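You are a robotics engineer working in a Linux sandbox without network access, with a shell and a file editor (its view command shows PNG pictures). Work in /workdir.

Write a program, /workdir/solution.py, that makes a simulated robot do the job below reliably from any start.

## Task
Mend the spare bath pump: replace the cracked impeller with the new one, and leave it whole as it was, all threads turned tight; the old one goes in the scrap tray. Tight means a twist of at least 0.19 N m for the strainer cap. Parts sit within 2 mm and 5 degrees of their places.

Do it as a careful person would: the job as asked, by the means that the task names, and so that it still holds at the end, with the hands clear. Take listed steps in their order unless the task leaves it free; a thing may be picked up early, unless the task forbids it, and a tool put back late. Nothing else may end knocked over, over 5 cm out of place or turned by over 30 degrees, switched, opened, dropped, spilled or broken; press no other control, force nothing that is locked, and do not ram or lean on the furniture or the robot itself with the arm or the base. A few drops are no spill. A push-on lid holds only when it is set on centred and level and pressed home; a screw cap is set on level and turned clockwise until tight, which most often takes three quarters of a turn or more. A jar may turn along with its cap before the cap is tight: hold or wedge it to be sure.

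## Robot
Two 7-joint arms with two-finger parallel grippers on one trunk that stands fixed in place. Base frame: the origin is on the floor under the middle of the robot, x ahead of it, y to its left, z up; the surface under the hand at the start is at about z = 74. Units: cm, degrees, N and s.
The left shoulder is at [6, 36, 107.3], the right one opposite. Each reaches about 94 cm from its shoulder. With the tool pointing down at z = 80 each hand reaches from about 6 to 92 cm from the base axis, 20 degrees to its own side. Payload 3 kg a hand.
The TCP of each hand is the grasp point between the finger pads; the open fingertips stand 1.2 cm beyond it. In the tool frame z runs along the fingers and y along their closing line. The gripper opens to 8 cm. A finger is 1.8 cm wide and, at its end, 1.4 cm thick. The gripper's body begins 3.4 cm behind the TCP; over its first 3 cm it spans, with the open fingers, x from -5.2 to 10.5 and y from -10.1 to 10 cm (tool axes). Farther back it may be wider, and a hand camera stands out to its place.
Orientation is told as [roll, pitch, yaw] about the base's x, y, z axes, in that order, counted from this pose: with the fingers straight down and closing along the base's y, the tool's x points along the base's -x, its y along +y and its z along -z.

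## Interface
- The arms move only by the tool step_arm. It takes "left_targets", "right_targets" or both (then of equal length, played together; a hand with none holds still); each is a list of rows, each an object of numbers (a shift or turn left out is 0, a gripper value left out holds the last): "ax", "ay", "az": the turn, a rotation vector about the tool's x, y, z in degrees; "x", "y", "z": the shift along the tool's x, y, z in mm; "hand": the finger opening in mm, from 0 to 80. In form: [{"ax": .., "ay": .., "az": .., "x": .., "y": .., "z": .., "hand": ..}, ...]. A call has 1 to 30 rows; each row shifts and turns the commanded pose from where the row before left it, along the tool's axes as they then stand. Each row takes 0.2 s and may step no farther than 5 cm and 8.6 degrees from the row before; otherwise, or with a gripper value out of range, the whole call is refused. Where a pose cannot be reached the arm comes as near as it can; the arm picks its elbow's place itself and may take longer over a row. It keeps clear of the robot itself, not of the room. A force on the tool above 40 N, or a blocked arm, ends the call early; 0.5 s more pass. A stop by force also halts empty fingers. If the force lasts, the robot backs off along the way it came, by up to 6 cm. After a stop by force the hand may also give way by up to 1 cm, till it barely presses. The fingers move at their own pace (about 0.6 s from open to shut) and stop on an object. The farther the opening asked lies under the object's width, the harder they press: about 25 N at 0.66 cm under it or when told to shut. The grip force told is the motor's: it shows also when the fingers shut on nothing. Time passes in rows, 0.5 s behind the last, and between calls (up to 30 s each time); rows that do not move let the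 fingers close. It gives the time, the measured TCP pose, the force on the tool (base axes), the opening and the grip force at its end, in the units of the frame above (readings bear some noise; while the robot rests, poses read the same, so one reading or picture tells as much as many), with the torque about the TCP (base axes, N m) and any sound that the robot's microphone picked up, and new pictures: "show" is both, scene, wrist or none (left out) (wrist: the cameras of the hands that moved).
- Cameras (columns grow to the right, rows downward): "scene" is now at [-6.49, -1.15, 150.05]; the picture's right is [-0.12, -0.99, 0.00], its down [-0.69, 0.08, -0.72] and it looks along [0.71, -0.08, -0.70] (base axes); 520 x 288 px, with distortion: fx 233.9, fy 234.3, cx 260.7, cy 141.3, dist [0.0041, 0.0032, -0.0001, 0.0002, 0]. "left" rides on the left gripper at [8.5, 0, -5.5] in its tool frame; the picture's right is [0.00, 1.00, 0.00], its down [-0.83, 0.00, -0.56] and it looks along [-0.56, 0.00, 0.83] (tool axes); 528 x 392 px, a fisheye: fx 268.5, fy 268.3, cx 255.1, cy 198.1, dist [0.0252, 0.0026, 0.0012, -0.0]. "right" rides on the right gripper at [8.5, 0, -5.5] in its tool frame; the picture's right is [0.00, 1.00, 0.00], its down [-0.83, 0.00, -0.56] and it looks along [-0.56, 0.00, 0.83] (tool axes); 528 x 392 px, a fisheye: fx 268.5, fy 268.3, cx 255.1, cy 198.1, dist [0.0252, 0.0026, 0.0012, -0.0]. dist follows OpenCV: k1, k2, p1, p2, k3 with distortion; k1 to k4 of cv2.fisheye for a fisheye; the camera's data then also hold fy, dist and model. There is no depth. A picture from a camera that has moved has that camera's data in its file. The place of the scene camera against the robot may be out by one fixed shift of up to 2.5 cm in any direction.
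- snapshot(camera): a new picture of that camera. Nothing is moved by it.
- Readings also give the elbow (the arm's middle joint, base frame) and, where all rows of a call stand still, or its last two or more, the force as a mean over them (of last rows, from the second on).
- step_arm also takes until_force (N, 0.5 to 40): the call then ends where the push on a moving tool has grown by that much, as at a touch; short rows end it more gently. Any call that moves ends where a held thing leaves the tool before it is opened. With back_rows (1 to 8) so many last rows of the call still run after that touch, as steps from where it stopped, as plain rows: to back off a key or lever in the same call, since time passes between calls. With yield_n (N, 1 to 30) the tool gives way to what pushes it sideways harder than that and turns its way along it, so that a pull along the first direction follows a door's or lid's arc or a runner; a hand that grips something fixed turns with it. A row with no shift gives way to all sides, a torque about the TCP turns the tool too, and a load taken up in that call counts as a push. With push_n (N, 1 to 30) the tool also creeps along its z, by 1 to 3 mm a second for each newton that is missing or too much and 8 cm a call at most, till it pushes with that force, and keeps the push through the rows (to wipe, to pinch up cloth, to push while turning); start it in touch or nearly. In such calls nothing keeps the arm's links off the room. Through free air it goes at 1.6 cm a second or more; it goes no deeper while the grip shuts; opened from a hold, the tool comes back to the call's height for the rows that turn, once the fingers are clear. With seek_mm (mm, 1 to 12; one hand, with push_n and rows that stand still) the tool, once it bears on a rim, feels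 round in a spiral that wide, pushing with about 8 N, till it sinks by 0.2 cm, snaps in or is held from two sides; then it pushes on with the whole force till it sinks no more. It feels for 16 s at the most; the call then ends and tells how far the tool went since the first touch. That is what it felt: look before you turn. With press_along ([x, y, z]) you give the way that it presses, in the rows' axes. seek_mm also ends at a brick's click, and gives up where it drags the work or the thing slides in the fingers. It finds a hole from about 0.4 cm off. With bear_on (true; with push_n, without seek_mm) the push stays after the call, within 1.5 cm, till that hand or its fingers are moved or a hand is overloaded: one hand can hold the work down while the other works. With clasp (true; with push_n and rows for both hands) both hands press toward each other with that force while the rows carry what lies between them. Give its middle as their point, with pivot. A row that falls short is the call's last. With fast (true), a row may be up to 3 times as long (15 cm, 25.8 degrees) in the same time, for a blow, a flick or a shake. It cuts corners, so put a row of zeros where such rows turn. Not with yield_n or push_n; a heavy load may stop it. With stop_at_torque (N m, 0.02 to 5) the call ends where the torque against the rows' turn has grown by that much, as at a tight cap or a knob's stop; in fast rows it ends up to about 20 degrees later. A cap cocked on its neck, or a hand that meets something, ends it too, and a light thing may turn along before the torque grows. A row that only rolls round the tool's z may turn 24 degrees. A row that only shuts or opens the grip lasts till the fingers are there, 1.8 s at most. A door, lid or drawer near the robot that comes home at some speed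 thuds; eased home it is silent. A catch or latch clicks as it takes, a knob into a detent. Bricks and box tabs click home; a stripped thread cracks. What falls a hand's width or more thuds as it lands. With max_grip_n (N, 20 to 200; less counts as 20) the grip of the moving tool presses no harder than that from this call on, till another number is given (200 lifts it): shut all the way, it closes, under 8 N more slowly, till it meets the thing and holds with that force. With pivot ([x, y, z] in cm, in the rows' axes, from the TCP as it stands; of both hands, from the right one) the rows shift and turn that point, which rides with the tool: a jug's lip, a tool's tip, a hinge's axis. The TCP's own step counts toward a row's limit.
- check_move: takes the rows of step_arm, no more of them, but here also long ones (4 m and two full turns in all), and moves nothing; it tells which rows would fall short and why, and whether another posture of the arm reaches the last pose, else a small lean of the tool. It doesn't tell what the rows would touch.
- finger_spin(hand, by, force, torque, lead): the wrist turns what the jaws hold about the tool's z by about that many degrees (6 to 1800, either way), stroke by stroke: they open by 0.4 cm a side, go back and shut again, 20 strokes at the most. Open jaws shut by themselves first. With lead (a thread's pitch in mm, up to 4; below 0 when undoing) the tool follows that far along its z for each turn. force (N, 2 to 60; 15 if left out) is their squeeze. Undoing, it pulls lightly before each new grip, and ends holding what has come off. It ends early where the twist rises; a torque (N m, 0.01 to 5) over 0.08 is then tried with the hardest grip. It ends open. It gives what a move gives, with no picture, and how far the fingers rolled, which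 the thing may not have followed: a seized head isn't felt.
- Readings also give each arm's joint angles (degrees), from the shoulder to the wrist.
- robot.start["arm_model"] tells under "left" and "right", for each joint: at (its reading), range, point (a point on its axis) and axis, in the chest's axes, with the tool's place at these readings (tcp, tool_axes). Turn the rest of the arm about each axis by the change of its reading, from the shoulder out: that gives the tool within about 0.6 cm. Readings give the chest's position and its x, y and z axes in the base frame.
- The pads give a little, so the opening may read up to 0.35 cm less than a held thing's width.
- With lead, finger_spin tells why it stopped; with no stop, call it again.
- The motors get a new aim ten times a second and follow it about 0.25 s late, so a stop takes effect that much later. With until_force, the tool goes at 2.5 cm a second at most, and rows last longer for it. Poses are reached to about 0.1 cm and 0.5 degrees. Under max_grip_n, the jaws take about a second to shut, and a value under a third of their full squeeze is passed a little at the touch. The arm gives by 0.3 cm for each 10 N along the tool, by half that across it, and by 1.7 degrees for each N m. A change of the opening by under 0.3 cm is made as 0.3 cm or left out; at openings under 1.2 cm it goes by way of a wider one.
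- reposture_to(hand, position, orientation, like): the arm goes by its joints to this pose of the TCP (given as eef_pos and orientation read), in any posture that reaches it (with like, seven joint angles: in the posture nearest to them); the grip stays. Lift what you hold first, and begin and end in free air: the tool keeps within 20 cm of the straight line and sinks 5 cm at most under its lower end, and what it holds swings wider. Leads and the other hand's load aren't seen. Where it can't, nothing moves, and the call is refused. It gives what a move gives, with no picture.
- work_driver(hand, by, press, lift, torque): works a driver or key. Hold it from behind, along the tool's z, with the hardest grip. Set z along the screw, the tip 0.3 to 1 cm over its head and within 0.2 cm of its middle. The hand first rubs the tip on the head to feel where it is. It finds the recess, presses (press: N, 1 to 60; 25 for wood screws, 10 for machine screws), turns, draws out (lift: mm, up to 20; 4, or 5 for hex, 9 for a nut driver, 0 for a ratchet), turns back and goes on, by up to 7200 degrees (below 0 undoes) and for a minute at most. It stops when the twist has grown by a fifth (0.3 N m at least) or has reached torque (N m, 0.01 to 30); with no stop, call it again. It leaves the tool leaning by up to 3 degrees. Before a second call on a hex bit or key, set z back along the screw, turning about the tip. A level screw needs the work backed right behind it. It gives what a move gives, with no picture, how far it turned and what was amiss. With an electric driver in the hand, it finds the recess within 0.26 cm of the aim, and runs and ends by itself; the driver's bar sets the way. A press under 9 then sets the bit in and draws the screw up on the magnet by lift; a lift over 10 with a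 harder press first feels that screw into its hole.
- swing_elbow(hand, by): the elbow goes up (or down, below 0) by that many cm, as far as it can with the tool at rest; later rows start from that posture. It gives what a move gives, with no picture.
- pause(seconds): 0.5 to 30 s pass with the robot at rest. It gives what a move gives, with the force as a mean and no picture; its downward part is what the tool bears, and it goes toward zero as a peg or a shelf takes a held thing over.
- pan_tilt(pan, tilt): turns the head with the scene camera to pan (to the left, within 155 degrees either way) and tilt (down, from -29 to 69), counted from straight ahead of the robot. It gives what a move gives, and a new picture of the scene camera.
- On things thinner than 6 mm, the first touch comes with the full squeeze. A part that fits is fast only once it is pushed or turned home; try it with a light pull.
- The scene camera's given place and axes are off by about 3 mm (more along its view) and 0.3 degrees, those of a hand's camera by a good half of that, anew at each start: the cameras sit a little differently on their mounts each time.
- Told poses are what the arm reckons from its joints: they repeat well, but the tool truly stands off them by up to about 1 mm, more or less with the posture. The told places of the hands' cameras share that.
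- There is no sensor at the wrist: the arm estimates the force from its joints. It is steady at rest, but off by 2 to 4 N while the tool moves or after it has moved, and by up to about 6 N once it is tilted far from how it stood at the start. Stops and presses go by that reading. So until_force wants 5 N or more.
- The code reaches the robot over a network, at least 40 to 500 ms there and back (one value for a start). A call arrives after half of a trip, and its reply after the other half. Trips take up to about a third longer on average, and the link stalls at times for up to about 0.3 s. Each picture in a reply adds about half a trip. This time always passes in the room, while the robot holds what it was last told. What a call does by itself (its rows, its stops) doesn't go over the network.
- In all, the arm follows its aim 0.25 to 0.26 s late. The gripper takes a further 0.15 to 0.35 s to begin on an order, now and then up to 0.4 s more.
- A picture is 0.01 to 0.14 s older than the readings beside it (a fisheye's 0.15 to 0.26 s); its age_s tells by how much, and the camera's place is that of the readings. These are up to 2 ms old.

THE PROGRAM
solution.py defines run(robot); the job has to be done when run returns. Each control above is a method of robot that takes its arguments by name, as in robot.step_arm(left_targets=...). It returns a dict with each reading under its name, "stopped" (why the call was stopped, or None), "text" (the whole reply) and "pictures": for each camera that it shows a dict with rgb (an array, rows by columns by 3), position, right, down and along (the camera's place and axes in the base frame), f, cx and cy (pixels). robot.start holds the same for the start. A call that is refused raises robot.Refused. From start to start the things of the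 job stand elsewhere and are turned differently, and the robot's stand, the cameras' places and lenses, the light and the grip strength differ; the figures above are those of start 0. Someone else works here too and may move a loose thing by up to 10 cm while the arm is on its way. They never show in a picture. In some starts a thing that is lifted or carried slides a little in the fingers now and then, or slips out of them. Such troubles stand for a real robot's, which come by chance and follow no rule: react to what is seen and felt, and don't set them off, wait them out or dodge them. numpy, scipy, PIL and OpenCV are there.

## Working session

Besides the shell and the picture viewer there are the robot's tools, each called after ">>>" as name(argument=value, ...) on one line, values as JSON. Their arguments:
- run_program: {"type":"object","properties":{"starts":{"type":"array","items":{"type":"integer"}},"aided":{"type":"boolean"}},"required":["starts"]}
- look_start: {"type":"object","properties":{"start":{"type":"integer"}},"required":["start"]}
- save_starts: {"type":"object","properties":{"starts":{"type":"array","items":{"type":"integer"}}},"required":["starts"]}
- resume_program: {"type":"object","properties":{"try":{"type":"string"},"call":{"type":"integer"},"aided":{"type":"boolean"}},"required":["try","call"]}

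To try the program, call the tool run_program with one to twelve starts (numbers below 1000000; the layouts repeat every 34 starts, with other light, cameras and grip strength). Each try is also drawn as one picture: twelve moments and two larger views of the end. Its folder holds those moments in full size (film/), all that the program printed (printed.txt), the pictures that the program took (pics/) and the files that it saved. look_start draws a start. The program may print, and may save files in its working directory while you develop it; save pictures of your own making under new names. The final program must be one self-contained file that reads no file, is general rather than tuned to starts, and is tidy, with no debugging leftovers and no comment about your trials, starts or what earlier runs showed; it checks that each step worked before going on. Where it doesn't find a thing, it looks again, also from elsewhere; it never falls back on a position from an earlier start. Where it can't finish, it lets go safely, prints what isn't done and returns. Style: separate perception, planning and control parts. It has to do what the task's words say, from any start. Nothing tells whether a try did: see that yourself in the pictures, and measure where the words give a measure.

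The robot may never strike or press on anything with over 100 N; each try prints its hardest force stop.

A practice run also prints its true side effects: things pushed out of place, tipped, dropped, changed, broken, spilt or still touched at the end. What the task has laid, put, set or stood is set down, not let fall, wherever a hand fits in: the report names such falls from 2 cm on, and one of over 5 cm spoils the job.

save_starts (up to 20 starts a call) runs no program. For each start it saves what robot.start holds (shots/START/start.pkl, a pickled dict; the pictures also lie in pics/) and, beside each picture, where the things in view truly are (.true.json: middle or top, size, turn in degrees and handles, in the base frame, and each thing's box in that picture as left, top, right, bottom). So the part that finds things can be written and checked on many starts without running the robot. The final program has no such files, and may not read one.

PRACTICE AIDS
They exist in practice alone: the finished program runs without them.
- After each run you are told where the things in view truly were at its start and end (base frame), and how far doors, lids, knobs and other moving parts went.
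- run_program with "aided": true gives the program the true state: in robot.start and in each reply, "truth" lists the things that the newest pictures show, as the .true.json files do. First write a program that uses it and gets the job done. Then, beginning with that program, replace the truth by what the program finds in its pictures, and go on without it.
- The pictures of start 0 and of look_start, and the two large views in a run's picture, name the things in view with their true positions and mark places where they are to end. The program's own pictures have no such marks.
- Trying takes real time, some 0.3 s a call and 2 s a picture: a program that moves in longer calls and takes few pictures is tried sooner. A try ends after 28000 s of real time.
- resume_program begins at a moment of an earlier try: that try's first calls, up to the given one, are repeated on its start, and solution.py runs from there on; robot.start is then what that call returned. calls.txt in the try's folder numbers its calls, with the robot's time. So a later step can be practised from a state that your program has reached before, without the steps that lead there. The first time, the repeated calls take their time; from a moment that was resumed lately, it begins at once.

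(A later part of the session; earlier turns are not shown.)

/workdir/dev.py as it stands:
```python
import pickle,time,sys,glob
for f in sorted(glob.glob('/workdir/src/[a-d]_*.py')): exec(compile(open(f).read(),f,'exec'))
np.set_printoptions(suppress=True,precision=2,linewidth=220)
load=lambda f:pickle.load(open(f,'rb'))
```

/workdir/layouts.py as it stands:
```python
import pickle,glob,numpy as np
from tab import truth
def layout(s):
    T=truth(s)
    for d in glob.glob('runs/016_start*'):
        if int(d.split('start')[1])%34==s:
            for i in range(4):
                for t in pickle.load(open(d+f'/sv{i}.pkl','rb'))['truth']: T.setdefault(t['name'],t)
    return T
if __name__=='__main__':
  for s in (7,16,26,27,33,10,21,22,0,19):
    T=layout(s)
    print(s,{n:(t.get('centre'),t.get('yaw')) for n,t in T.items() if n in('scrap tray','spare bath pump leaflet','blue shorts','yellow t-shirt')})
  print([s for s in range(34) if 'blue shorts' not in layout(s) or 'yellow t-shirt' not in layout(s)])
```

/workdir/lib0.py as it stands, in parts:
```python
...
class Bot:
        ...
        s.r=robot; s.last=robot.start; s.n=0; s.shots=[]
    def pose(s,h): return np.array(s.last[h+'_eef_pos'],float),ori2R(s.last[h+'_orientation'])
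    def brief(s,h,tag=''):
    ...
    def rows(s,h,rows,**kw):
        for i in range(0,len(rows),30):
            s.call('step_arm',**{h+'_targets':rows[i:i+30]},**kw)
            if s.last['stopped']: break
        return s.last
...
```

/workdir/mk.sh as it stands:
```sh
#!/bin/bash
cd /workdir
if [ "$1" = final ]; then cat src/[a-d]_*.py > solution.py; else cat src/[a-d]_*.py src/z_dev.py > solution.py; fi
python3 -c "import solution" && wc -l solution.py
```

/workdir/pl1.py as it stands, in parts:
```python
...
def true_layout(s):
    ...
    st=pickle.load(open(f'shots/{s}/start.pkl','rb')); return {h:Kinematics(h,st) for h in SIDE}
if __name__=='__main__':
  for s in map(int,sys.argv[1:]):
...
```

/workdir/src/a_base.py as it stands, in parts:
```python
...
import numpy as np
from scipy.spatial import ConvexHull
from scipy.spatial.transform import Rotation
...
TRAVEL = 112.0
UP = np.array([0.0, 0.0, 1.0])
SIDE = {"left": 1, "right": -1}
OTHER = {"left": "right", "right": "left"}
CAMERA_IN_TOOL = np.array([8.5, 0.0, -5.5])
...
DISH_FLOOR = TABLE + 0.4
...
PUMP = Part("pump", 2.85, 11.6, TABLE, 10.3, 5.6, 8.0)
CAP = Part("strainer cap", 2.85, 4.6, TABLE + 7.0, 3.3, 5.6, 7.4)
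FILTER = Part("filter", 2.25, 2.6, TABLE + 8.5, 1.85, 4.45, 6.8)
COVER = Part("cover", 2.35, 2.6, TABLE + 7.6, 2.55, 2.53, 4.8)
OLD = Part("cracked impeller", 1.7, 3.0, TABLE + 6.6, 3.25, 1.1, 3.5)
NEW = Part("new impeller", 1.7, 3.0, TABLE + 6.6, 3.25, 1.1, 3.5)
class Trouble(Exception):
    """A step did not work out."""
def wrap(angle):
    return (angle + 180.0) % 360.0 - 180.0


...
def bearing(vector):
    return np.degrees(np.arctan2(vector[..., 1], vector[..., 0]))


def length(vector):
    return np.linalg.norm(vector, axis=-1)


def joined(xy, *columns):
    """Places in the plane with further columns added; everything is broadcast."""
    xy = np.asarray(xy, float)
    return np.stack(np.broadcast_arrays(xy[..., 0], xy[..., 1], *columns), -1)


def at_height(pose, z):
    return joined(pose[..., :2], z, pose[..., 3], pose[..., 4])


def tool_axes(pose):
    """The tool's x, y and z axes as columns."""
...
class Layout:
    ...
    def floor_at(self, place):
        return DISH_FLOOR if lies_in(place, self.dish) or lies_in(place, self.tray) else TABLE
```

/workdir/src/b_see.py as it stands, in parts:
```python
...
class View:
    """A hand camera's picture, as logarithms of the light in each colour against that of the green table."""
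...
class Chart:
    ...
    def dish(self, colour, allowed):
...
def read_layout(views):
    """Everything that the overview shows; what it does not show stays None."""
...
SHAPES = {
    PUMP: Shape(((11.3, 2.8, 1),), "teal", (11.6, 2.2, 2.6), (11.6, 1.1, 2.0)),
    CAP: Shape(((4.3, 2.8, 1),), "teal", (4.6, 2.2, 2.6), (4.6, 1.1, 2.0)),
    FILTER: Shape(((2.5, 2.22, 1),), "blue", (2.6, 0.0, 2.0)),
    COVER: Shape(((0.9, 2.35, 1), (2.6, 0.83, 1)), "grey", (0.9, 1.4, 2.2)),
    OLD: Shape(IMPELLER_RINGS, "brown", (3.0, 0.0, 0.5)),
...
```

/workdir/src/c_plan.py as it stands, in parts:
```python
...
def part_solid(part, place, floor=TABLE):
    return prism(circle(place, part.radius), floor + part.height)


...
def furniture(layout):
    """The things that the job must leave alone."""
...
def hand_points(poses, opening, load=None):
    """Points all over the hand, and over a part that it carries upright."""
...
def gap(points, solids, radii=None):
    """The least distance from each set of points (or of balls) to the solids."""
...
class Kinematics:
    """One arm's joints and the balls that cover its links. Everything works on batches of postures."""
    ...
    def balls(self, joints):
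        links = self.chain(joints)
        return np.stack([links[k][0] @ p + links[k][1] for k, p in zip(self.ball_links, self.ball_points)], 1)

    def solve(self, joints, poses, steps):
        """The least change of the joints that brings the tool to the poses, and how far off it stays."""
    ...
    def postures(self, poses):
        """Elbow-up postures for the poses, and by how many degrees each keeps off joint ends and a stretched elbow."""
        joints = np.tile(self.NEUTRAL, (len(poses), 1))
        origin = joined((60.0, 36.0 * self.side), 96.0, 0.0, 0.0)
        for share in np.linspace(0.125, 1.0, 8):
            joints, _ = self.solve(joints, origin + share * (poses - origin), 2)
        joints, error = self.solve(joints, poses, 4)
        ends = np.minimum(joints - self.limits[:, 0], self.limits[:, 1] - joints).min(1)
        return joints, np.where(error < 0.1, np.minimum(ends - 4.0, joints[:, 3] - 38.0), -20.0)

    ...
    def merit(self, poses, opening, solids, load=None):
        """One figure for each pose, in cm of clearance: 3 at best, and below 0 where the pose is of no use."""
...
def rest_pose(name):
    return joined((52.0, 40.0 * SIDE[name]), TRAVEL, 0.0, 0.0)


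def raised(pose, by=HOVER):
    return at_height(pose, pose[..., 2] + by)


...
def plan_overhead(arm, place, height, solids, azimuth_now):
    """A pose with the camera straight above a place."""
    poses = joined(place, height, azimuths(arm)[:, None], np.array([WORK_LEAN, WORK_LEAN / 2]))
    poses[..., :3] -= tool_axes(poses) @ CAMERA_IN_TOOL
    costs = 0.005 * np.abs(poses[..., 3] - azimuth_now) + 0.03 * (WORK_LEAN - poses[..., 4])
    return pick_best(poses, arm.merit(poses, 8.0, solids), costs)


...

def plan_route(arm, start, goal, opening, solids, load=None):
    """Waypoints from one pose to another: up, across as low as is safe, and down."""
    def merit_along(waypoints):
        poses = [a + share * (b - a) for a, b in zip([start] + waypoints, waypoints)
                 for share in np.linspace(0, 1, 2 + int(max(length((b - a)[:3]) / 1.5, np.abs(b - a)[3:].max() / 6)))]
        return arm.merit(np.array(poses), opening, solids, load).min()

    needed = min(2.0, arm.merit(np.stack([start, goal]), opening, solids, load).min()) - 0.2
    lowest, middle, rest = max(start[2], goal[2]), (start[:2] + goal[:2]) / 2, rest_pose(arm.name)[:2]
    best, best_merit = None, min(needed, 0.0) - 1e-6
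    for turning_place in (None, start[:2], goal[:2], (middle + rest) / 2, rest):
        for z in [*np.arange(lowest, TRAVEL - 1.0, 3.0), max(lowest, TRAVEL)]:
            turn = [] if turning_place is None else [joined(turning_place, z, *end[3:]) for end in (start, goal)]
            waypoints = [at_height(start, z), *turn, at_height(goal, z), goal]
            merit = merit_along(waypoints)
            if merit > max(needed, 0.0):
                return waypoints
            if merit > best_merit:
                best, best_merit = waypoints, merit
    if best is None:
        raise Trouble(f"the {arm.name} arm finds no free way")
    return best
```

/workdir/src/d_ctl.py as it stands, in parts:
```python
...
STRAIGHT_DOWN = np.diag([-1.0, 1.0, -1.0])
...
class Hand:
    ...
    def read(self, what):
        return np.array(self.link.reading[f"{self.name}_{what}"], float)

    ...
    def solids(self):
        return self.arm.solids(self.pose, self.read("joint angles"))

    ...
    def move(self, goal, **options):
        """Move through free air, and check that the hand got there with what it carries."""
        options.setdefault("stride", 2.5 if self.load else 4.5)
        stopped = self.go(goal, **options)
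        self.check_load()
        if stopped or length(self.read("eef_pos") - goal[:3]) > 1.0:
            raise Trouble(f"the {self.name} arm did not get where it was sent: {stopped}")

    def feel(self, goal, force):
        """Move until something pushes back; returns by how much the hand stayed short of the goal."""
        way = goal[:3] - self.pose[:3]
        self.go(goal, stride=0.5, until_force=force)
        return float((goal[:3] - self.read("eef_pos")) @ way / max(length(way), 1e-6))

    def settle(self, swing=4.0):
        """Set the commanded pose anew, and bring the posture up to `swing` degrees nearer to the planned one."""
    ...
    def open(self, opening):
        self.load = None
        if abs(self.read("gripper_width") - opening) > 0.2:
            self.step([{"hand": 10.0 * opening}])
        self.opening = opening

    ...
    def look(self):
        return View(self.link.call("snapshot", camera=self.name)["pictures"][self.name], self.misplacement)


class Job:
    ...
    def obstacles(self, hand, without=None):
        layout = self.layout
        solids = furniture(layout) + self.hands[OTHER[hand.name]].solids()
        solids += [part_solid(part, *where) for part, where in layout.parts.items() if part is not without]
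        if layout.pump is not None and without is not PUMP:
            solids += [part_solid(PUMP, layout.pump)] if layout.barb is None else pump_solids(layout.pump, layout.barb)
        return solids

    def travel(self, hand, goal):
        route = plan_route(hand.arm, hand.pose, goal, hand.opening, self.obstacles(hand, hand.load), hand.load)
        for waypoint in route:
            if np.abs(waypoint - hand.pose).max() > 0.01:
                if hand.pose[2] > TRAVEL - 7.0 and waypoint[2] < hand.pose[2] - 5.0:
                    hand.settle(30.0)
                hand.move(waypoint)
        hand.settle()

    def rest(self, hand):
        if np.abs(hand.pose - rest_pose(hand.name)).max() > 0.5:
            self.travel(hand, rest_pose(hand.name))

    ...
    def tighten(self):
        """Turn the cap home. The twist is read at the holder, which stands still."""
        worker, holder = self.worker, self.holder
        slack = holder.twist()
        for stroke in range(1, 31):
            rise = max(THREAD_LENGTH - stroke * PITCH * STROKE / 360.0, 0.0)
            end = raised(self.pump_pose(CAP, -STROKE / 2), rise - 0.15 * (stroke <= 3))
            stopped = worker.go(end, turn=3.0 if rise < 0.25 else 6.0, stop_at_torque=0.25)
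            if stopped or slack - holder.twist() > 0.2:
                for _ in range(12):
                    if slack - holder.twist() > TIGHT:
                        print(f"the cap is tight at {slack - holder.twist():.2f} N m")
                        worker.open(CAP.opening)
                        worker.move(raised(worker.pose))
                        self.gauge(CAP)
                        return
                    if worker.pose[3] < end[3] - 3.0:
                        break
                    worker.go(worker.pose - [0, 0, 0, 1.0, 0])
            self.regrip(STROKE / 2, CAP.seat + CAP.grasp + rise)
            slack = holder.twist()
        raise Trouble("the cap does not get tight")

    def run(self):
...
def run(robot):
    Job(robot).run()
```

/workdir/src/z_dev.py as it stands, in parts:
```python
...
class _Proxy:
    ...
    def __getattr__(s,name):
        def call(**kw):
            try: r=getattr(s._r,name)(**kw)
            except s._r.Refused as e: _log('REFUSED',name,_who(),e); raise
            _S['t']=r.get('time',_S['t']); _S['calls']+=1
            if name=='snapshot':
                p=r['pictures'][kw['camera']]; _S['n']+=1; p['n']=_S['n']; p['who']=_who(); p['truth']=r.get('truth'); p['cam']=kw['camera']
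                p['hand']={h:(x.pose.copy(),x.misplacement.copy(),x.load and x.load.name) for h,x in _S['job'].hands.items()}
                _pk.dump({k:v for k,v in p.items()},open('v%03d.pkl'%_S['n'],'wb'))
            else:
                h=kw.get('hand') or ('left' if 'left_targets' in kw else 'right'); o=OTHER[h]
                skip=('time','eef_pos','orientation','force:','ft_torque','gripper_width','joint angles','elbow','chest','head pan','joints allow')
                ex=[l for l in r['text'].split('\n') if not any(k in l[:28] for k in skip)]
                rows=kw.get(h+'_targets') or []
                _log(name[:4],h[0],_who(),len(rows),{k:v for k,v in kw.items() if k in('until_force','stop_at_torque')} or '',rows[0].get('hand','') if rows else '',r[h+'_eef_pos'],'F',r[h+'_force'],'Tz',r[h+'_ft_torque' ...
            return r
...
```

```bash
cd /workdir; cat > d1.py <<'E'
from dev import *
for s in (0,7,22):
    d=f'runs/017_start{s}'
    vs=[View(load(f'{d}/v{i:03d}.pkl')) for i in range(1,7)]
    L=read_layout(vs); print(s,L.pump,L.dish,L.tray,L.leaflet,[ (h.min(0),h.max(0)) for h in L.heaps])
    st=load(f'shots/{s}/start.pkl'); K={h:Kinematics(h,st) for h in SIDE}
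    S=furniture(L)
    for h in SIDE:
        o=OTHER[h]
        p=rest_pose(h)[None]; j,e=K[h].postures(p)
        print(h,j,e,K[h].merit(p,8,S),K[h].merit(p,8,K[o].solids(rest_pose(o))))
    if s==0:
        S2=S+K['left'].solids(rest_pose('left'))+[part_solid(PUMP,L.pump)]
        g,m=plan_overhead(K['right'],L.pump,104.,S2,0.); print(g,m)
        a=rest_pose('right'); 
        for z in (100,112):
          ps=at_height(a,z)+np.linspace(0,1,8)[:,None]*(at_height(g,z)-at_height(a,z))
          print(z,K['right'].merit(ps,8,S2),K['right'].postures(ps)[1])
        ps=np.array([at_height(g,z) for z in np.linspace(112,g[2],8)]); print(K['right'].merit(ps,8,S2),K['right'].postures(ps))
E
python3 d1.py
```

```text
0 [65.6 -8.4] (array([70.8, 14.8]), 92) (array([ 64. , -40.4]), 84) (array([ 50.8, -14.8]), np.int64(-14)) [(array([ 32.8, -70.4]), array([ 52.4, -39.6])), (array([31.6, 16.8]), array([51.6, 37.2]))]
left [[ -2.38 -16.79  -2.4  129.56  -0.75  67.23  -4.38]] [40.44] [3.] [3.]
right [[ -2.34 -16.81  -2.38 129.55  -0.75  67.24  -4.33]] [40.45] [3.] [3.]
[ 69.32 -10.55  94.83 -30.    32.  ] 3.0
100 [3. 3. 3. 3. 3. 3. 3. 3.] [29.48 37.33 46.19 55.96 65.34 53.51 40.03 23.25]
112 [ 3.    3.    3.    3.    3.    3.    3.   -1.34] [40.45 48.27 57.19 64.79 53.56 40.64 24.66 -6.72]
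[-1.34  1.24  2.53  3.    3.    3.    3.    3.  ] (array([[ 11.31,  52.65,   8.14,  31.28,  18.75, 117.5 ,  53.13],
       [ 10.94,  47.32,   7.54,  44.2 ,  18.53, 110.37,  50.32],
       [ 10.81,  45.61,   7.38,  50.64,  18.28, 105.9 ,  48.65],
       [ 10.75,  44.96,   7.31,  55.24,  18.05, 102.17,  47.31],
       [ 10.71,  44.94,   7.29,  58.76,  17.85,  98.86,  46.17],
       [ 10.69,  45.38,   7.3 ,  61.52,  17.66,  95.83,  45.15],
       [ 10.69,  46.18,   7.33,  63.67,  17.49,  93.03,  44.23],
       [ 10.69,  47.29,   7.37,  65.31,  17.31,  90.42,  43.39]]), array([-6.72,  6.2 , 12.64, 17.24, 20.76, 23.52, 25.67, 27.31]))
7 [49.2 -8.4] (array([ 72.8, -20.4]), 96) (array([65.6, 24. ]), 116) (array([85.6,  7.2]), np.int64(172)) [(array([ 82.4, -48. ]), array([105.2, -27.2])), (array([81.6, 29.6]), array([102.4,  62.4]))]
left [[ -2.36 -16.8   -2.39 129.53  -0.75  67.27  -4.35]] [40.47] [3.] [3.]
right [[ -2.36 -16.82  -2.39 129.52  -0.75  67.28  -4.36]] [40.48] [3.] [3.]
22 [ 77.6 -12.4] (array([80.8, 14.8]), 92) (array([ 80. , -28.4]), 120) (array([60.8, -7.2]), np.int64(0)) [(array([ 43.2, -64. ]), array([ 62.4, -35.6])), (array([42.8, 21.6]), array([61.2, 42. ]))]
left [[ -2.35 -16.8   -2.39 129.54  -0.75  67.25  -4.35]] [40.46] [3.] [3.]
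right [[ -2.35 -16.8   -2.39 129.55  -0.74  67.24  -4.36]] [40.45] [3.] [3.]
```

```bash
cd /workdir; python3 - <<'E'
s=open('src/c_plan.py').read()
i=s.index('def plan_route(')
s=s[:i]+'''def duration(start, goal):
    """A straight move's length, or its turn, in rows."""
    change = goal - start
    return np.maximum(length(change[..., :3]) / 4.5, length(change[..., 3:]) / 8.0)


def plan_route(arm, start, goal, opening, solids, load=None):
    """Waypoints from one pose to another: the quickest way through a lattice of poses that leaves ample room."""
    middle, rest = (start[:2] + goal[:2]) / 2, rest_pose(arm.name)[:2]
    heights = [start[2], goal[2], *np.arange(TRAVEL, min(start[2], goal[2]) + 1.0, -5.0)]
    nodes = np.unique([[*place, z, *end[3:]] for place in (start[:2], goal[:2], middle, (middle + rest) / 2, rest)
                       for z in heights for end in (start, goal)], axis=0)
    nodes = np.vstack([start, goal, nodes])
    merits = arm.merit(nodes, opening, solids, load)
    rooms = {}

    def room_along(a, b):
        """The least merit between two nodes. Close to a cramped start or goal, less room will do."""
        if (a, b) not in rooms:
            poses = np.linspace(nodes[a], nodes[b], 2 + int(2.5 * duration(nodes[a], nodes[b])))
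            along = arm.merit(poses, opening, solids, load)
            for end in {a, b} & {0, 1}:
                along[along > merits[end] - 0.3 + 0.4 * duration(poses, nodes[end])] = 3.0
            rooms[a, b] = along.min()
        return rooms[a, b]

    for wanted in (2.0, 1.2, 0.4):
        usable = (merits > wanted) | (np.arange(len(nodes)) < 2)
        costs = np.where(usable & usable[:, None], 3.0 + duration(nodes, nodes[:, None]), np.inf)
        for _ in range(60):
            following = dijkstra(costs, indices=1, return_predecessors=True)[1]
            if following[0] < 0:
                break
            path = [0]
            while path[-1] != 1:
                path.append(following[path[-1]])
            cramped = [(a, b) for a, b in zip(path, path[1:]) if room_along(a, b) < wanted]
            if not cramped:
                return nodes[path[1:]]
            for a, b in cramped:
                costs[a, b] = costs[b, a] = np.inf
    raise Trouble(f"the {arm.name} arm finds no free way")
'''
open('src/c_plan.py','w').write(s)
s=open('src/a_base.py').read()
s=s.replace("from scipy.spatial import ConvexHull","from scipy.sparse.csgraph import dijkstra\nfrom scipy.spatial import ConvexHull")
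open('src/a_base.py','w').write(s)
s=open('src/d_ctl.py').read()
a=s.index("        route = plan_route(hand.arm"); b=s.index("    def rest(self")
s=s[:a]+'''        if duration(hand.pose, goal) < 0.002:
            return
        for waypoint in plan_route(hand.arm, hand.pose, goal, hand.opening, self.obstacles(hand, hand.load), hand.load):
            hand.move(waypoint)
            hand.settle(30.0 if waypoint[2] > TRAVEL - 7.0 else 5.0)

'''+s[b:]
open('src/d_ctl.py','w').write(s)
E
cat > mock.py <<'E'
import dev,sys,time,traceback,copy
from dev import *
from pl1 import true_layout
class Refused(Exception): pass
class Mock:
    Refused=Refused
    def __init__(s,n,verbose=False):
        s.start=load(f'shots/{n}/start.pkl'); s.L=true_layout(n); s.K={h:Kinematics(h,s.start) for h in SIDE}
        s.r={k:v for k,v in s.start.items() if k.startswith(('left_','right_'))}
        s.pose={h:np.array([*s.r[h+'_eef_pos'],0,0.]) for h in SIDE}; s.q={h:np.array(s.r[h+'_joint angles']) for h in SIDE}
        s.at={p:joined(s.L.pump,p.seat) for p in (PUMP,CAP,FILTER,COVER,OLD)}; s.at[NEW]=joined(s.L.dish[0],DISH_FLOOR)
        s.barb=s.L.barb; s.home=(s.L.pump.copy(),s.barb); s.held={h:None for h in SIDE}; s.thread=0.; s.S=furniture(s.L); s.worst=(9,''); s.calls=0; s.rows=0; s.dq=0; s.v=verbose
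    def out(s,stopped=None):
        s.calls+=1
        for h in SIDE:
            s.r[h+'_eef_pos']=s.pose[h][:3].tolist(); s.r[h+'_joint angles']=s.q[h].tolist()
            s.r[h+'_orientation']=Rotation.from_matrix(tool_axes(s.pose[h])@STRAIGHT_DOWN).as_euler('xyz',degrees=True).tolist()
            s.r[h+'_ft_torque']=[0,0,min(0,s.thread*0.25) if s.held[h]=='body' else 0]
        return dict(s.r,stopped=stopped,pictures={})
    def check(s,h,ps,qs):
        o=OTHER[h]; S=s.S+s.K[o].solids(s.pose[o],s.q[o])
        g=min(gap(hand_points(ps,s.r[h+'_gripper_width']),S).min(),gap(s.K[h].balls(qs),S,s.K[h].radii).min())
        if g<s.worst[0]: s.worst=(round(float(g),1),who())
        s.dq=max(s.dq,np.abs(s.K[h].postures(ps[-1:])[0][0]-qs[-1]).max())
    def step_arm(s,left_targets=None,right_targets=None,**o):
        h='left' if left_targets else 'right'; ps=[];qs=[]; stopped=None
        for row in left_targets or right_targets:
            s.rows+=1; p=s.pose[h]; A=tool_axes(p); xyz=p[:3]+A@np.array([row.get(k,0) for k in 'xyz'])/10
            A=A@Rotation.from_rotvec([row.get('a'+k,0) for k in 'xyz'],degrees=True).as_matrix()
            n=np.array([*xyz,p[3]+wrap(bearing(A[:,1])-90-p[3]),math.degrees(math.atan2(A[2,0],-A[2,2]))])
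            part=s.held[h]
            if part is CAP and s.held[OTHER[h]]=='body' and length(s.at[CAP][:2]-s.at[PUMP][:2])<0.5 and s.at[CAP][2]<81.9 and not(s.thread>=900 and n[3]>=p[3]-0.01):
                t=s.thread+n[3]-p[3]
                if t<0 and 'stop_at_torque' in o: n[3]-=t+0.5; t=-0.5; stopped='torque'
                s.thread=min(t,900); s.at[CAP][2]=81+0.8*max(s.thread,0)/900; n[2]=min(n[2],s.at[CAP][2]+CAP.grasp+0.2)
            elif isinstance(part,Part):
                if 'until_force' in o:
                    inpump=part is not PUMP and length(n[:2]-s.at[PUMP][:2])<1
                    fl=(part.seat+0.8*(part is CAP) if inpump else s.L.floor_at(n[:2]))+part.grasp
                    if n[2]<fl: n[2]=fl; stopped='force'
                for k in ((PUMP,CAP,FILTER,COVER,OLD,NEW) if part is PUMP else (part,)):
                    if k is part or k is not PUMP and length(s.at[k][:2]-s.at[PUMP][:2]+(n-p)[:2])<0.5: s.at[k]=s.at[k]+(n-p)[:3]
                if part is PUMP: s.barb+=n[3]-p[3]
            q,e=s.K[h].solve(s.q[h][None],n[None],4)
            if e[0]>0.5: raise RuntimeError('unreachable %s %s'%(n,q))
            s.pose[h],s.q[h]=n,q[0]; ps.append(n); qs.append(q[0])
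            if 'hand' in row:
                s.held[h]=None; w=row['hand']/10
                if w==0:
                    if n[4]>60 and length(n[:2]-s.at[PUMP][:2])<0.6: s.held[h]='body'; w=5.6
                    else:
                        c=[k for k in (CAP,FILTER,COVER,OLD,NEW) if length(s.at[k]+UP*k.grasp-n[:3])<0.6]
                        if c: s.held[h]=PUMP if c[0] is CAP and s.thread<100 and s.held[OTHER[h]]!='body' else c[0]; w=c[0].width
                s.r[h+'_gripper_width']=w
            if stopped: break
        s.check(h,np.array(ps),np.array(qs))
        if s.v: print(who(),h[0],s.pose[h],s.r[h+'_gripper_width'],s.worst[0])
        return s.out(stopped)
    def reposture_to(s,hand,position,orientation,like):
        s.pose[hand][:3]=position; s.q[hand]=s.K[hand].solve(np.array([like]),s.pose[hand][None],6)[0][0]; return s.out()
    def pause(s,seconds): return s.out()
    def snapshot(s,camera):
        r=s.out(); p=s.pose[camera]; r['pictures']={camera:p[:3]+tool_axes(p)@CAMERA_IN_TOOL}; return r
def who():
    f=sys._getframe(1); out=[]; part=''
    while f:
        if isinstance(f.f_locals.get('self'),Job) and f.f_code.co_name!='run':
            out.append(f.f_code.co_name)
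            if not part and isinstance(f.f_locals.get('part'),Part): part=f.f_locals['part'].name
        f=f.f_back
    return '/'.join(out[::-1])+':'+part[:3]
class V:
    def __init__(s,eye,m): s.eye=eye
def fr(view,shape,foot,around,reach):
    ks=[k for k,v in SHAPES.items() if v is shape] or [PUMP]; p=M.at[ks[0]][:2].copy()
    return (p,0.5) if length(p-around)<=reach else (around,0.)
dev.View=V; dev.find_round=fr; dev.find_barb=lambda v,c:(M.barb,0.2); dev.read_layout=lambda v:copy.deepcopy(M.L0)
dev.camera_misplacement=lambda *a:(np.zeros(2),0.); dev.find_height=lambda v,sh,foot,a:(foot,0.5); dev.print=lambda *a:None
_pr=dev.plan_route; RT=[]
def pr(*a):
    t=time.time(); r=_pr(*a); RT.append((round(time.time()-t,1),len(r))); return r
dev.plan_route=pr
if __name__=='__main__':
  for n in sys.argv[1:]:
    M=Mock(int(n.rstrip('v')),n.endswith('v')); M.L0=true_layout(int(n.rstrip('v'))); M.L0.barb=None; t0=time.time(); RT.clear()
    try: J=Job(M); J.run(); res='ok'
    except Exception as e: res='FAIL %s @%s'%(e,'/'.join(f.name for f in traceback.extract_tb(e.__traceback__)[2:]))
    print(n,res,'gap',M.worst,'dq %.0f calls %d rows %d cpu %.0f route %s/%.0f'%(M.dq,M.calls,M.rows,time.time()-t0,max(RT or [0]),sum(r[0] for r in RT)),'home %.1f %.0f'%(length(M.at[PUMP][:2]-M.home[0]),wrap(M.barb-M.home[1])),'tray %.1f'%length(M.at[OLD][:2]-M.L.tray[0]),flush=True)
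E
export OMP_NUM_THREADS=1; (python3 mock.py 7 22 > /tmp/m1.txt 2>&1 &  python3 mock.py 0 1 > /tmp/m2.txt 2>&1; wait); cat /tmp/m1.txt /tmp/m2.txt
```

```text
7 FAIL the new impeller is out of the right hand's reach @put_in/take gap (1.0, 'unscrew/grasp:str') dq 12 calls 197 rows 685 cpu 9 route (0.2, 2)/1 home 0.0 -23 tray 44.8
22 FAIL the new impeller is out of the left hand's reach @prepare/bring/take gap (6.6, 'prepare/find_pump/look_down_on/travel:') dq 7 calls 40 rows 124 cpu 3 route (0.0, 1)/0 home 5.7 114 tray 20.8
0 FAIL the new impeller is out of the left hand's reach @put_in/take gap (0.7, 'unscrew/grasp:str') dq 12 calls 195 rows 691 cpu 10 route (0.2, 2)/1 home 2.8 -60 tray 44.1
1 FAIL the new impeller is out of the left hand's reach @put_in/take gap (0.6, 'unscrew/travel:') dq 9 calls 195 rows 703 cpu 8 route (1.7, 2)/3 home 8.2 -53 tray 34.0
```

```bash
cd /workdir; sed -i 's/lambda v:copy.deepcopy(M.L0)/lambda v:M.L0/' mock.py; export OMP_NUM_THREADS=1; (python3 mock.py $(seq 0 2 33) > /tmp/m1.txt 2>&1 &  python3 mock.py $(seq 1 2 33) > /tmp/m2.txt 2>&1; wait); cat /tmp/m1.txt /tmp/m2.txt | sort -n
```

```text
0 ok gap (0.7, 'unscrew/grasp:str') dq 15 calls 394 rows 1414 cpu 15 route (0.5, 2)/2 home 0.0 0 tray 0.2
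1 FAIL the right arm finds no free way @return_pump/find_pump/look_down_on/travel/pr/plan_route gap (0.6, 'unscrew/travel:') dq 13 calls 403 rows 1445 cpu 16 route (1.7, 2)/4 home 0.0 0 tray 0.0
2 ok gap (1.2, 'unscrew/grasp:str') dq 12 calls 394 rows 1410 cpu 21 route (0.9, 2)/3 home 0.0 0 tray 0.0
3 ok gap (0.5, 'take_out/stand:cov') dq 14 calls 392 rows 1451 cpu 24 route (0.2, 2)/2 home 0.0 0 tray 0.0
4 ok gap (1.2, 'unscrew/grasp:str') dq 13 calls 396 rows 1451 cpu 14 route (0.2, 2)/2 home 0.0 -0 tray 0.0
5 FAIL the left arm finds no free way @prepare/hold_pump/calibrate/travel/pr/plan_route gap (6.8, 'prepare/shift_pump/travel:') dq 7 calls 39 rows 104 cpu 5 route (0.0, 1)/0 home 10.0 -70 tray 25.6
6 FAIL the left arm did not get where it was sent: None @take_out/lift/move gap (1.0, 'unscrew/grasp:str') dq 15 calls 133 rows 532 cpu 6 route (0.9, 2)/1 home 4.0 -76 tray 27.3
7 ok gap (1.0, 'unscrew/grasp:str') dq 12 calls 398 rows 1425 cpu 18 route (2.2, 2)/5 home 0.0 0 tray 0.0
8 ok gap (0.7, 'unscrew/grasp:str') dq 15 calls 392 rows 1400 cpu 13 route (0.4, 2)/2 home 0.0 0 tray 0.0
9 ok gap (1.2, 'unscrew/grasp:str') dq 16 calls 392 rows 1362 cpu 16 route (0.2, 2)/2 home 0.0 0 tray 0.0
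10 FAIL the left arm finds no free way @prepare/hold_pump/calibrate/travel/pr/plan_route gap (5.8, 'prepare/find_pump/look_down_on/travel:') dq 12 calls 39 rows 111 cpu 8 route (0.0, 1)/0 home 14.4 -93 tray 22.3
11 FAIL the left arm finds no free way @prepare/shift_pump/travel/pr/plan_route gap (7.3, 'prepare/find_pump/look_down_on/travel:') dq 4 calls 23 rows 55 cpu 5 route (0.0, 1)/0 home 0.0 0 tray 25.5
12 FAIL the left arm finds no free way @prepare/hold_pump/calibrate/travel/pr/plan_route gap (4.0, 'prepare/find_pump/look_down_on/travel:') dq 9 calls 41 rows 143 cpu 7 route (0.1, 1)/0 home 12.8 -38 tray 26.5
13 FAIL the right arm finds no free way @bring/take/travel/pr/plan_route gap (0.6, 'unscrew/travel:') dq 14 calls 354 rows 1247 cpu 15 route (0.2, 2)/2 home 2.8 -9 tray 44.9
14 ok gap (1.2, 'unscrew/grasp:str') dq 14 calls 396 rows 1439 cpu 15 route (0.3, 2)/2 home 0.0 -0 tray 0.0
15 FAIL the right arm finds no free way @prepare/bring/stand/travel/pr/plan_route gap (2.2, 'prepare/bring/take/grasp:new') dq 4 calls 50 rows 159 cpu 8 route (0.0, 1)/0 home 0.0 0 tray 25.0
16 ok gap (1.0, 'unscrew/grasp:str') dq 13 calls 396 rows 1416 cpu 18 route (0.8, 2)/4 home 0.0 0 tray 0.0
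17 ok gap (1.0, 'unscrew/grasp:str') dq 15 calls 412 rows 1484 cpu 15 route (0.3, 2)/2 home 0.0 0 tray 0.0
18 FAIL the left arm finds no free way @prepare/shift_pump/travel/pr/plan_route gap (9, '') dq 9 calls 23 rows 57 cpu 6 route (0.0, 1)/0 home 0.0 0 tray 37.8
19 ok gap (0.7, 'unscrew/grasp:str') dq 13 calls 398 rows 1416 cpu 18 route (2.6, 2)/5 home 0.0 0 tray 0.1
20 ok gap (0.8, 'tighten/regrip:') dq 18 calls 396 rows 1405 cpu 17 route (0.7, 2)/3 home 0.0 0 tray 0.0
21 ok gap (0.6, 'unscrew/travel:') dq 16 calls 405 rows 1490 cpu 14 route (0.3, 2)/2 home 0.0 0 tray 0.0
22 ok gap (1.2, 'unscrew/grasp:str') dq 14 calls 411 rows 1503 cpu 14 route (0.9, 3)/3 home 0.0 0 tray 0.0
23 FAIL the right arm finds no free way @bring/take/travel/pr/plan_route gap (1.0, 'unscrew/grasp:str') dq 9 calls 358 rows 1265 cpu 18 route (1.5, 2)/4 home 0.0 -98 tray 36.7
24 ok gap (0.7, 'unscrew/grasp:str') dq 9 calls 396 rows 1417 cpu 17 route (1.5, 2)/4 home 0.0 0 tray 0.1
25 FAIL the right arm did not get where it was sent: None @take_out/lift/move gap (0.8, 'unscrew/regrip:') dq 12 calls 150 rows 577 cpu 11 route (0.8, 2)/1 home 8.2 21 tray 14.8
26 ok gap (1.0, 'unscrew/grasp:str') dq 14 calls 396 rows 1388 cpu 15 route (0.6, 2)/2 home 0.0 0 tray 0.0
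27 ok gap (1.0, 'unscrew/grasp:str') dq 15 calls 396 rows 1406 cpu 20 route (2.5, 2)/5 home 0.0 0 tray 0.0
28 FAIL the left arm finds no free way @prepare/shift_pump/travel/pr/plan_route gap (8.0, 'prepare/find_pump/look_down_on/travel:') dq 4 calls 23 rows 55 cpu 6 route (0.0, 1)/0 home 0.0 0 tray 27.6
29 ok gap (0.8, 'tighten/regrip:') dq 14 calls 396 rows 1436 cpu 17 route (2.1, 2)/4 home 0.0 0 tray 0.0
30 ok gap (1.0, 'unscrew/grasp:str') dq 14 calls 414 rows 1464 cpu 27 route (1.8, 2)/6 home 0.0 0 tray 0.0
31 ok gap (0.6, 'unscrew/travel:') dq 11 calls 394 rows 1374 cpu 15 route (0.2, 2)/2 home 0.0 0 tray 0.0
32 ok gap (0.8, 'tighten:') dq 10 calls 414 rows 1489 cpu 26 route (0.6, 3)/4 home 0.0 -0 tray 0.0
33 ok gap (1.0, 'unscrew/grasp:str') dq 13 calls 356 rows 1277 cpu 14 route (0.2, 2)/2 home 0.0 0 tray 0.0
```

```bash
cd /workdir; python3 - <<'E'
s=open('mock.py').read()
s=s.replace("    t=time.time(); r=_pr(*a); RT.append((round(time.time()-t,1),len(r))); return r",
'''    t=time.time()
    try: r=_pr(*a)
    except Trouble:
        arm,st,g,op,S,ld=a
        for nm,p in (('start',st),('goal',g)):
            ps=np.array([raised(p,z) for z in (0,3,6,10,15)]); j,e=arm.postures(ps)
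            print('   ',nm,p,'hand',gap(hand_points(ps,op,ld),S).round(1),'links',(gap(arm.balls(j),S,arm.radii)-1).round(1),'ease',(e/5).round(1),j[0].round())
        print('    leaflet',M.L.leaflet,'pump',M.at[PUMP],'other',J.hands[OTHER[arm.name]].pose)
        raise
    RT.append((round(time.time()-t,1),len(r))); return r''')
open('mock.py','w').write(s)
E
export OMP_NUM_THREADS=1; (python3 mock.py 1 5 10 11 12 > /tmp/m1.txt 2>&1 &  python3 mock.py 13 15 18 23 28 > /tmp/m2.txt 2>&1; wait); cat /tmp/m1.txt /tmp/m2.txt | cut -c1-220
```

```text
    start [75.2 -4.5 89.8 23.  -0. ] hand [12.  12.1 12.2 12.2 12.4] links [ 7.8  6.5  9.5 13.5 15.5] ease [6.1 5.9 5.6 4.9 3.6] [19. 50.  9. 68. -8. 62.  5.]
    goal [ 73.1  -0.8  94.8 120.   32. ] hand [12.5 12.8 12.8 14.  15.7] links [ 7.   6.4  9.2 13.  14.4] ease [5.4 5.2 4.7 3.9 2.3] [ 27.  49.  13.  65. -44.  75. -69.]
    leaflet (array([59.6,  3. ]), -1.0) pump [75.2 -4.5 74. ] other [ 52.  40. 112.   0.   0.]
1 FAIL the right arm finds no free way @return_pump/find_pump/look_down_on/travel/pr/plan_route gap (0.6, 'unscrew/travel:') dq 13 calls 403 rows 1445 cpu 17 route (1.6, 2)/4 home 0.0 0 tray 0.0
    start [  68.4    0.3   94.8 -105.    32. ] hand [ 8.5  9.9 11.2 12.1 14.1] links [ 6.8  7.9 10.7 14.3 13.5] ease [5.8 5.4 5.  4.1 2.4] [ 29.  48.  14.  67. -39.  84. -55.]
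    goal [ 69.5   4.4  89.8 115.   32. ] hand [ 7.4  8.8 10.1 11.8 13. ] links [ 5.8  6.9  8.4  8.7 13.4] ease [ 2.9  2.3  1.7  0.9 -0. ] [ 20.  33.   7. 105.  45.  24. 100.]
    leaflet (array([59. ,  2.3]), 2.0) pump [69.5  4.4 74. ] other [ 52. -40. 112.   0.   0.]
5 FAIL the left arm finds no free way @prepare/hold_pump/calibrate/travel/pr/plan_route gap (6.8, 'prepare/shift_pump/travel:') dq 7 calls 39 rows 104 cpu 6 route (0.1, 1)/0 home 10.0 -70 tray 25.6
    start [  67.9   -3.8   94.8 -120.    32. ] hand [ 8.1  8.8  8.8 10.  11.8] links [ 4.8  7.   9.8 12.8 11.4] ease [6.4 6.1 5.7 5.  3.6] [ 30.  47.  16.  70. -44.  77. -63.]
    goal [ 70.   -0.1  89.8 105.   32. ] hand [ 7.1  8.4  9.7 11.5 17.8] links [ 4.8  5.9  7.1  9.1 13.8] ease [3.4 2.9 2.4 1.8 1. ] [21. 37.  7. 97. 41. 30. 98.]
    leaflet (array([60.,  1.]), -14.0) pump [70.  -0.1 74. ] other [ 52. -40. 112.   0.   0.]
10 FAIL the left arm finds no free way @prepare/hold_pump/calibrate/travel/pr/plan_route gap (5.8, 'prepare/find_pump/look_down_on/travel:') dq 12 calls 39 rows 111 cpu 8 route (0.0, 1)/0 home 14.4 -93 tray 22.3
    start [75.9  6.1 94.8 75.  32. ] hand [12.6 12.6 12.6 17.6 30.4] links [ 6.4  9.2 12.1 13.7 13.8] ease [6.4 6.1 5.8 5.1 3.7] [13. 47.  6. 70. 31. 66. 78.]
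    goal [ 74.8   2.   89.8 -30.    0. ] hand [12.  12.3 12.3 12.3 14.2] links [ 7.7  6.5  9.5 13.1 13.2] ease [5.4 5.2 4.8 4.1 2.6] [20. 52. 10. 65. -9. 64.  0.]
    leaflet (array([59.3,  2.9]), 7.0) pump [74.8  2.  74. ] other [ 52. -40. 112.   0.   0.]
11 FAIL the left arm finds no free way @prepare/shift_pump/travel/pr/plan_route gap (7.3, 'prepare/find_pump/look_down_on/travel:') dq 4 calls 23 rows 55 cpu 5 route (0.0, 1)/0 home 0.0 0 tray 25.5
    start [  67.1   -3.8   94.8 -135.    32. ] hand [10.5 10.5 10.5 11.7 11.4] links [ 4.2  6.2  9.  12.3 12.5] ease [8.9 8.7 8.4 7.9 7. ] [ 27.  40.  17.  82. -48.  65. -71.]
    goal [ 70.1  -0.8  89.8 105.   32. ] hand [10.8 12.3 12.3 12.5 16.9] links [ 9.5  7.1  9.9  9.  13.6] ease [3.2 2.7 2.2 1.6 0.9] [22. 38.  7. 96. 40. 30. 99.]
    leaflet (array([54.5, -0.1]), 6.0) pump [70.1 -0.8 74. ] other [ 52. -40. 112.   0.   0.]
12 FAIL the left arm finds no free way @prepare/hold_pump/calibrate/travel/pr/plan_route gap (4.0, 'prepare/find_pump/look_down_on/travel:') dq 9 calls 41 rows 143 cpu 7 route (0.0, 1)/0 home 12.8 -38 tray 26.5
    start [ 71.4  -3.6  93.4 -90.   82.5] hand [12.4 12.4 12.4 12.4 19.9] links [8.7 8.5 8.3 8.  8.9] ease [ 9.8 10.5 11.2 11.3 11.2] [-3. 46. 19. 92. 83. 67. 45.]
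    goal [ 69.4  10.7  82.8 150.   32. ] hand [3.2 4.1 6.6 7.  7. ] links [4.8 5.8 6.6 8.6 8.2] ease [5.9 6.1 6.3 6.3 6.1] [ 32.  59.  14.  67. -54.  55. -79.]
    leaflet (array([49.2, -7.4]), 2.0) pump [71.4  0.7 74. ] other [ 52.  40. 112.   0.   0.]
13 FAIL the right arm finds no free way @bring/take/travel/pr/plan_route gap (0.6, 'unscrew/travel:') dq 14 calls 354 rows 1247 cpu 15 route (0.2, 2)/2 home 2.8 -9 tray 44.9
    start [ 65.3   2.   82.8 -45.   32. ] hand [ 5.9  7.   9.2 11.  12.3] links [ 7.2  7.4 10.1  5.5 10.4] ease [7.7 7.8 7.9 7.8 7.4] [18. 53. 11. 77. 23. 65. 58.]
    goal [ 64.3 -19.7  82.8 195.   32. ] hand [ 2.   3.6  3.9  9.5 12.7] links [ 3.3  0.9 -1.2 -1.7  2.9] ease [5.2 4.9 5.3 6.  6.7] [   3.   33.    4.  114. -113.   -3.  -76.]
    leaflet (array([ 55.5, -16. ]), -8.0) pump [ 70.3 -13.7  74. ] other [ 52.  40. 112.   0.   0.]
15 FAIL the right arm finds no free way @prepare/bring/stand/travel/pr/plan_route gap (2.2, 'prepare/bring/take/grasp:new') dq 4 calls 50 rows 159 cpu 8 route (0.1, 1)/0 home 0.0 0 tray 25.0
    start [81.1 13.2 94.8 90.  32. ] hand [20.4 20.4 20.4 24.2 31.3] links [ 9.9 10.  10.3 10.5 10.5] ease [5.7 5.4 5.1 4.4 2.9] [ 9. 49.  2. 66. 34. 63. 85.]
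    goal [  81.1    8.9   89.8 -135.    16. ] hand [11.2 19.2 20.2 21.2 25.8] links [8.3 8.9 8.9 9.1 9.1] ease [4.3 4.1 3.8 3.2 1.7] [ 13.  57.  16.  59. -32.  62. -99.]
    leaflet (array([48.7, -5.9]), -5.0) pump [81.1  8.9 74. ] other [ 52. -40. 112.   0.   0.]
18 FAIL the left arm finds no free way @prepare/shift_pump/travel/pr/plan_route gap (9, '') dq 9 calls 23 rows 57 cpu 6 route (0.0, 1)/0 home 0.0 0 tray 37.8
    start [  71.5   11.2   93.4 -100.    82.5] hand [12.1 12.1 12.1 12.1 16.8] links [8.2 8.2 8.  7.5 9.1] ease [8.5 9.3 9.5 9.6 9.6] [ 7. 52. 28. 83. 96. 45. 41.]
    goal [ 66.2  19.4  82.8 180.   32. ] hand [1.9 1.9 5.8 5.8 5.8] links [4.4 5.4 6.3 7.9 7. ] ease [5.9 6.2 6.4 6.5 6.4] [ 33.  61.  19.  67. -61.  42. -98.]
    leaflet (array([46.2,  8.8]), 3.0) pump [72.2 15.4 74. ] other [ 52.  40. 112.   0.   0.]
23 FAIL the right arm finds no free way @bring/take/travel/pr/plan_route gap (1.0, 'unscrew/grasp:str') dq 9 calls 358 rows 1265 cpu 18 route (1.3, 2)/4 home 0.0 -98 tray 36.7
    start [74.5  5.4 94.8 60.  32. ] hand [12.1 12.3 12.3 13.1 29.9] links [ 7.1 10.  12.4 12.4 11.9] ease [4.7 4.3 3.8 2.8 0.5] [13. 51.  7. 61. 27. 77. 69.]
    goal [ 72.4   1.7  89.8 -75.    0. ] hand [10.3 11.7 12.4 12.4 12.4] links [ 8.   6.5  9.5 13.5 14. ] ease [7.1 6.9 6.6 6.1 4.9] [ 16.  48.  16.  73. -14.  60. -41.]
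    leaflet (array([60.6, -2.6]), 12.0) pump [72.4  1.7 74. ] other [ 52. -40. 112.   0.   0.]
28 FAIL the left arm finds no free way @prepare/shift_pump/travel/pr/plan_route gap (8.0, 'prepare/find_pump/look_down_on/travel:') dq 4 calls 23 rows 55 cpu 6 route (0.0, 1)/0 home 0.0 0 tray 27.6
```

```bash
cd /workdir; python3 - <<'E'
s=open('src/c_plan.py').read()
i=s.index('def plan_route(')
s=s[:i]+'''def plan_route(arm, start, goal, opening, solids, load=None):
    """Waypoints from one pose to another. Unless the straight line is free, they are sought on a lattice of places,
    heights and turns of the hand, with as much room as can be had."""
    end_merits = arm.merit(np.stack([start, goal]), opening, solids, load)
    rooms = {}

    def room_along(a, b):
        """The least merit between two poses. Close to a cramped start or goal, less room will do."""
        if (*a, *b) not in rooms:
            poses = np.linspace(a, b, 2 + int(2.5 * duration(a, b)))
            merits = arm.merit(poses, opening, solids, load)
            for end, merit in zip((start, goal), end_merits):
                merits[merits > merit - 0.3 + 0.4 * duration(poses, end)] = 3.0
            rooms[(*a, *b)] = merits.min()
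        return rooms[(*a, *b)]

    if room_along(start, goal) > 2.0:
        return [goal]
    middle, rest = (start[:2] + goal[:2]) / 2, rest_pose(arm.name)[:2]
    places = (start[:2], goal[:2], middle, (middle + rest) / 2, rest)
    heights = (start[2], goal[2], *np.arange(TRAVEL, min(start[2], goal[2]) + 1.0, -4.0))
    turns = (start[3:], goal[3:], (start[3], 0.0), (goal[3], 0.0))
    nodes = np.unique([[*place, z, *turn] for place in places for z in heights for turn in turns], axis=0)
    first, last = (duration(nodes, end).argmin() for end in (start, goal))
    kinds_of_change = sum((nodes[:, None, part] != nodes[:, part]).any(-1) for part in (np.s_[:2], np.s_[2:3], np.s_[3:]))
    node_merits = arm.merit(nodes, opening, solids, load)
    for wanted in (2.0, 1.2, 0.4):
        usable = node_merits > np.minimum(wanted, end_merits.min() - 0.3)
        costs = np.where(usable & usable[:, None] & (kinds_of_change == 1), 1.0 + duration(nodes, nodes[:, None]), np.inf)
        while (following := dijkstra(costs, indices=last, return_predecessors=True)[1])[first] >= 0:
            path = [first]
            while path[-1] != last:
                path.append(following[path[-1]])
            cramped = [(a, b) for a, b in zip(path, path[1:]) if room_along(nodes[a], nodes[b]) < wanted]
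            if not cramped:
                waypoints = [start]
                while len(path) > 1:
                    path = path[max(k for k in range(1, len(path))
                                    if room_along(waypoints[-1], nodes[path[k]]) >= wanted):]
                    waypoints.append(nodes[path[0]])
                return waypoints[1:]
            for a, b in cramped:
                costs[a, b] = costs[b, a] = np.inf
    raise Trouble(f"the {arm.name} arm finds no free way")
'''
s=s.replace('''        """Elbow-up postures for the poses, and by how many degrees each keeps off joint ends and a stretched elbow."""''','''        """Elbow-up postures for the poses, and by how many degrees each keeps off joint ends, a stretched elbow
        and a stretched wrist."""''')
s=s.replace("np.where(error < 0.1, np.minimum(ends - 4.0, joints[:, 3] - 38.0), -20.0)","np.where(error < 0.1, np.min([ends - 4.0, joints[:, 3] - 38.0, joints[:, 5] - 2.0], 0), -20.0)")
open('src/c_plan.py','w').write(s)
s=open('mock.py').read()
s=s.replace("s.thread>=900 and","s.thread>=899 and")
open('mock.py','w').write(s)
E
cat > mall.sh <<'E'
export OMP_NUM_THREADS=1; (python3 mock.py $(seq 0 2 33) > /tmp/m1.txt 2>&1 &  python3 mock.py $(seq 1 2 33) > /tmp/m2.txt 2>&1; wait); cat /tmp/m1.txt /tmp/m2.txt | cut -c1-200
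E
bash mall.sh > /tmp/m.txt; grep -v " ok " /tmp/m.txt; grep " ok " /tmp/m.txt | sort -n | sed "s/calls.*cpu/cpu/; s/ home.*//" | tr -d "'" | paste - - | column -t -s$'\t'
```

```text
bash: column: command not found
```

```bash
cd /workdir; grep -v " ok " /tmp/m.txt; grep " ok " /tmp/m.txt | sort -n | sed "s/calls.*cpu/cpu/; s/ home.*//" | tr -d "'" | paste - -
```

```text
0 ok gap (0.7, unscrew/grasp:str) dq 15 cpu 15 route (0.5, 3)/3	1 ok gap (0.6, unscrew/travel:) dq 13 cpu 15 route (1.3, 2)/5
2 ok gap (1.2, unscrew/grasp:str) dq 12 cpu 17 route (0.2, 2)/2	3 ok gap (0.8, tighten/regrip:) dq 11 cpu 26 route (1.3, 2)/4
4 ok gap (1.2, unscrew/grasp:str) dq 13 cpu 14 route (0.4, 2)/2	5 ok gap (0.5, tighten:) dq 11 cpu 15 route (0.4, 3)/3
6 ok gap (0.7, unscrew/grasp:str) dq 15 cpu 14 route (1.0, 2)/3	7 ok gap (1.0, unscrew/grasp:str) dq 12 cpu 15 route (0.5, 3)/2
8 ok gap (0.7, unscrew/grasp:str) dq 15 cpu 13 route (0.4, 3)/2	9 ok gap (1.2, unscrew/grasp:str) dq 16 cpu 15 route (0.3, 2)/2
10 ok gap (0.7, unscrew/grasp:str) dq 13 cpu 17 route (0.7, 2)/4	11 ok gap (1.0, unscrew/grasp:str) dq 15 cpu 17 route (1.2, 2)/5
12 ok gap (0.7, unscrew/grasp:str) dq 13 cpu 16 route (1.7, 3)/5	13 ok gap (0.6, unscrew/travel:) dq 20 cpu 16 route (2.4, 4)/5
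14 ok gap (1.2, unscrew/grasp:str) dq 14 cpu 14 route (0.4, 2)/2	15 ok gap (1.0, put_in/take/grasp:new) dq 8 cpu 12 route (0.4, 3)/2
16 ok gap (1.0, unscrew/grasp:str) dq 13 cpu 15 route (0.6, 2)/3	17 ok gap (1.0, unscrew/grasp:str) dq 14 cpu 14 route (0.4, 2)/3
18 ok gap (0.8, put_in/insert:str) dq 13 cpu 15 route (1.4, 3)/5	19 ok gap (0.7, unscrew/grasp:str) dq 16 cpu 15 route (1.2, 4)/4
20 ok gap (0.8, tighten/regrip:) dq 18 cpu 16 route (0.6, 3)/3	21 ok gap (0.6, unscrew/travel:) dq 16 cpu 14 route (0.5, 3)/3
22 ok gap (1.2, unscrew/grasp:str) dq 15 cpu 13 route (0.4, 3)/2	23 ok gap (1.0, unscrew/grasp:str) dq 29 cpu 18 route (2.4, 3)/6
24 ok gap (0.7, unscrew/grasp:str) dq 9 cpu 15 route (0.6, 2)/3	25 ok gap (0.8, put_in/insert:str) dq 10 cpu 16 route (0.9, 3)/3
26 ok gap (0.8, tighten:) dq 14 cpu 13 route (0.2, 2)/2	27 ok gap (1.0, unscrew/grasp:str) dq 15 cpu 19 route (1.2, 2)/4
28 ok gap (0.8, tighten/regrip:) dq 15 cpu 17 route (0.9, 2)/5	29 ok gap (0.8, tighten/regrip:) dq 14 cpu 17 route (2.0, 4)/5
30 ok gap (1.0, unscrew/grasp:str) dq 10 cpu 16 route (1.2, 2)/4	31 ok gap (0.6, unscrew/travel:) dq 11 cpu 14 route (0.4, 2)/3
32 ok gap (1.0, unscrew/grasp:str) dq 14 cpu 26 route (0.8, 2)/4	33 ok gap (1.0, unscrew/grasp:str) dq 13 cpu 13 route (0.2, 2)/2
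```

```bash
cd /workdir; ./mk.sh
```

```text
1495 solution.py
```

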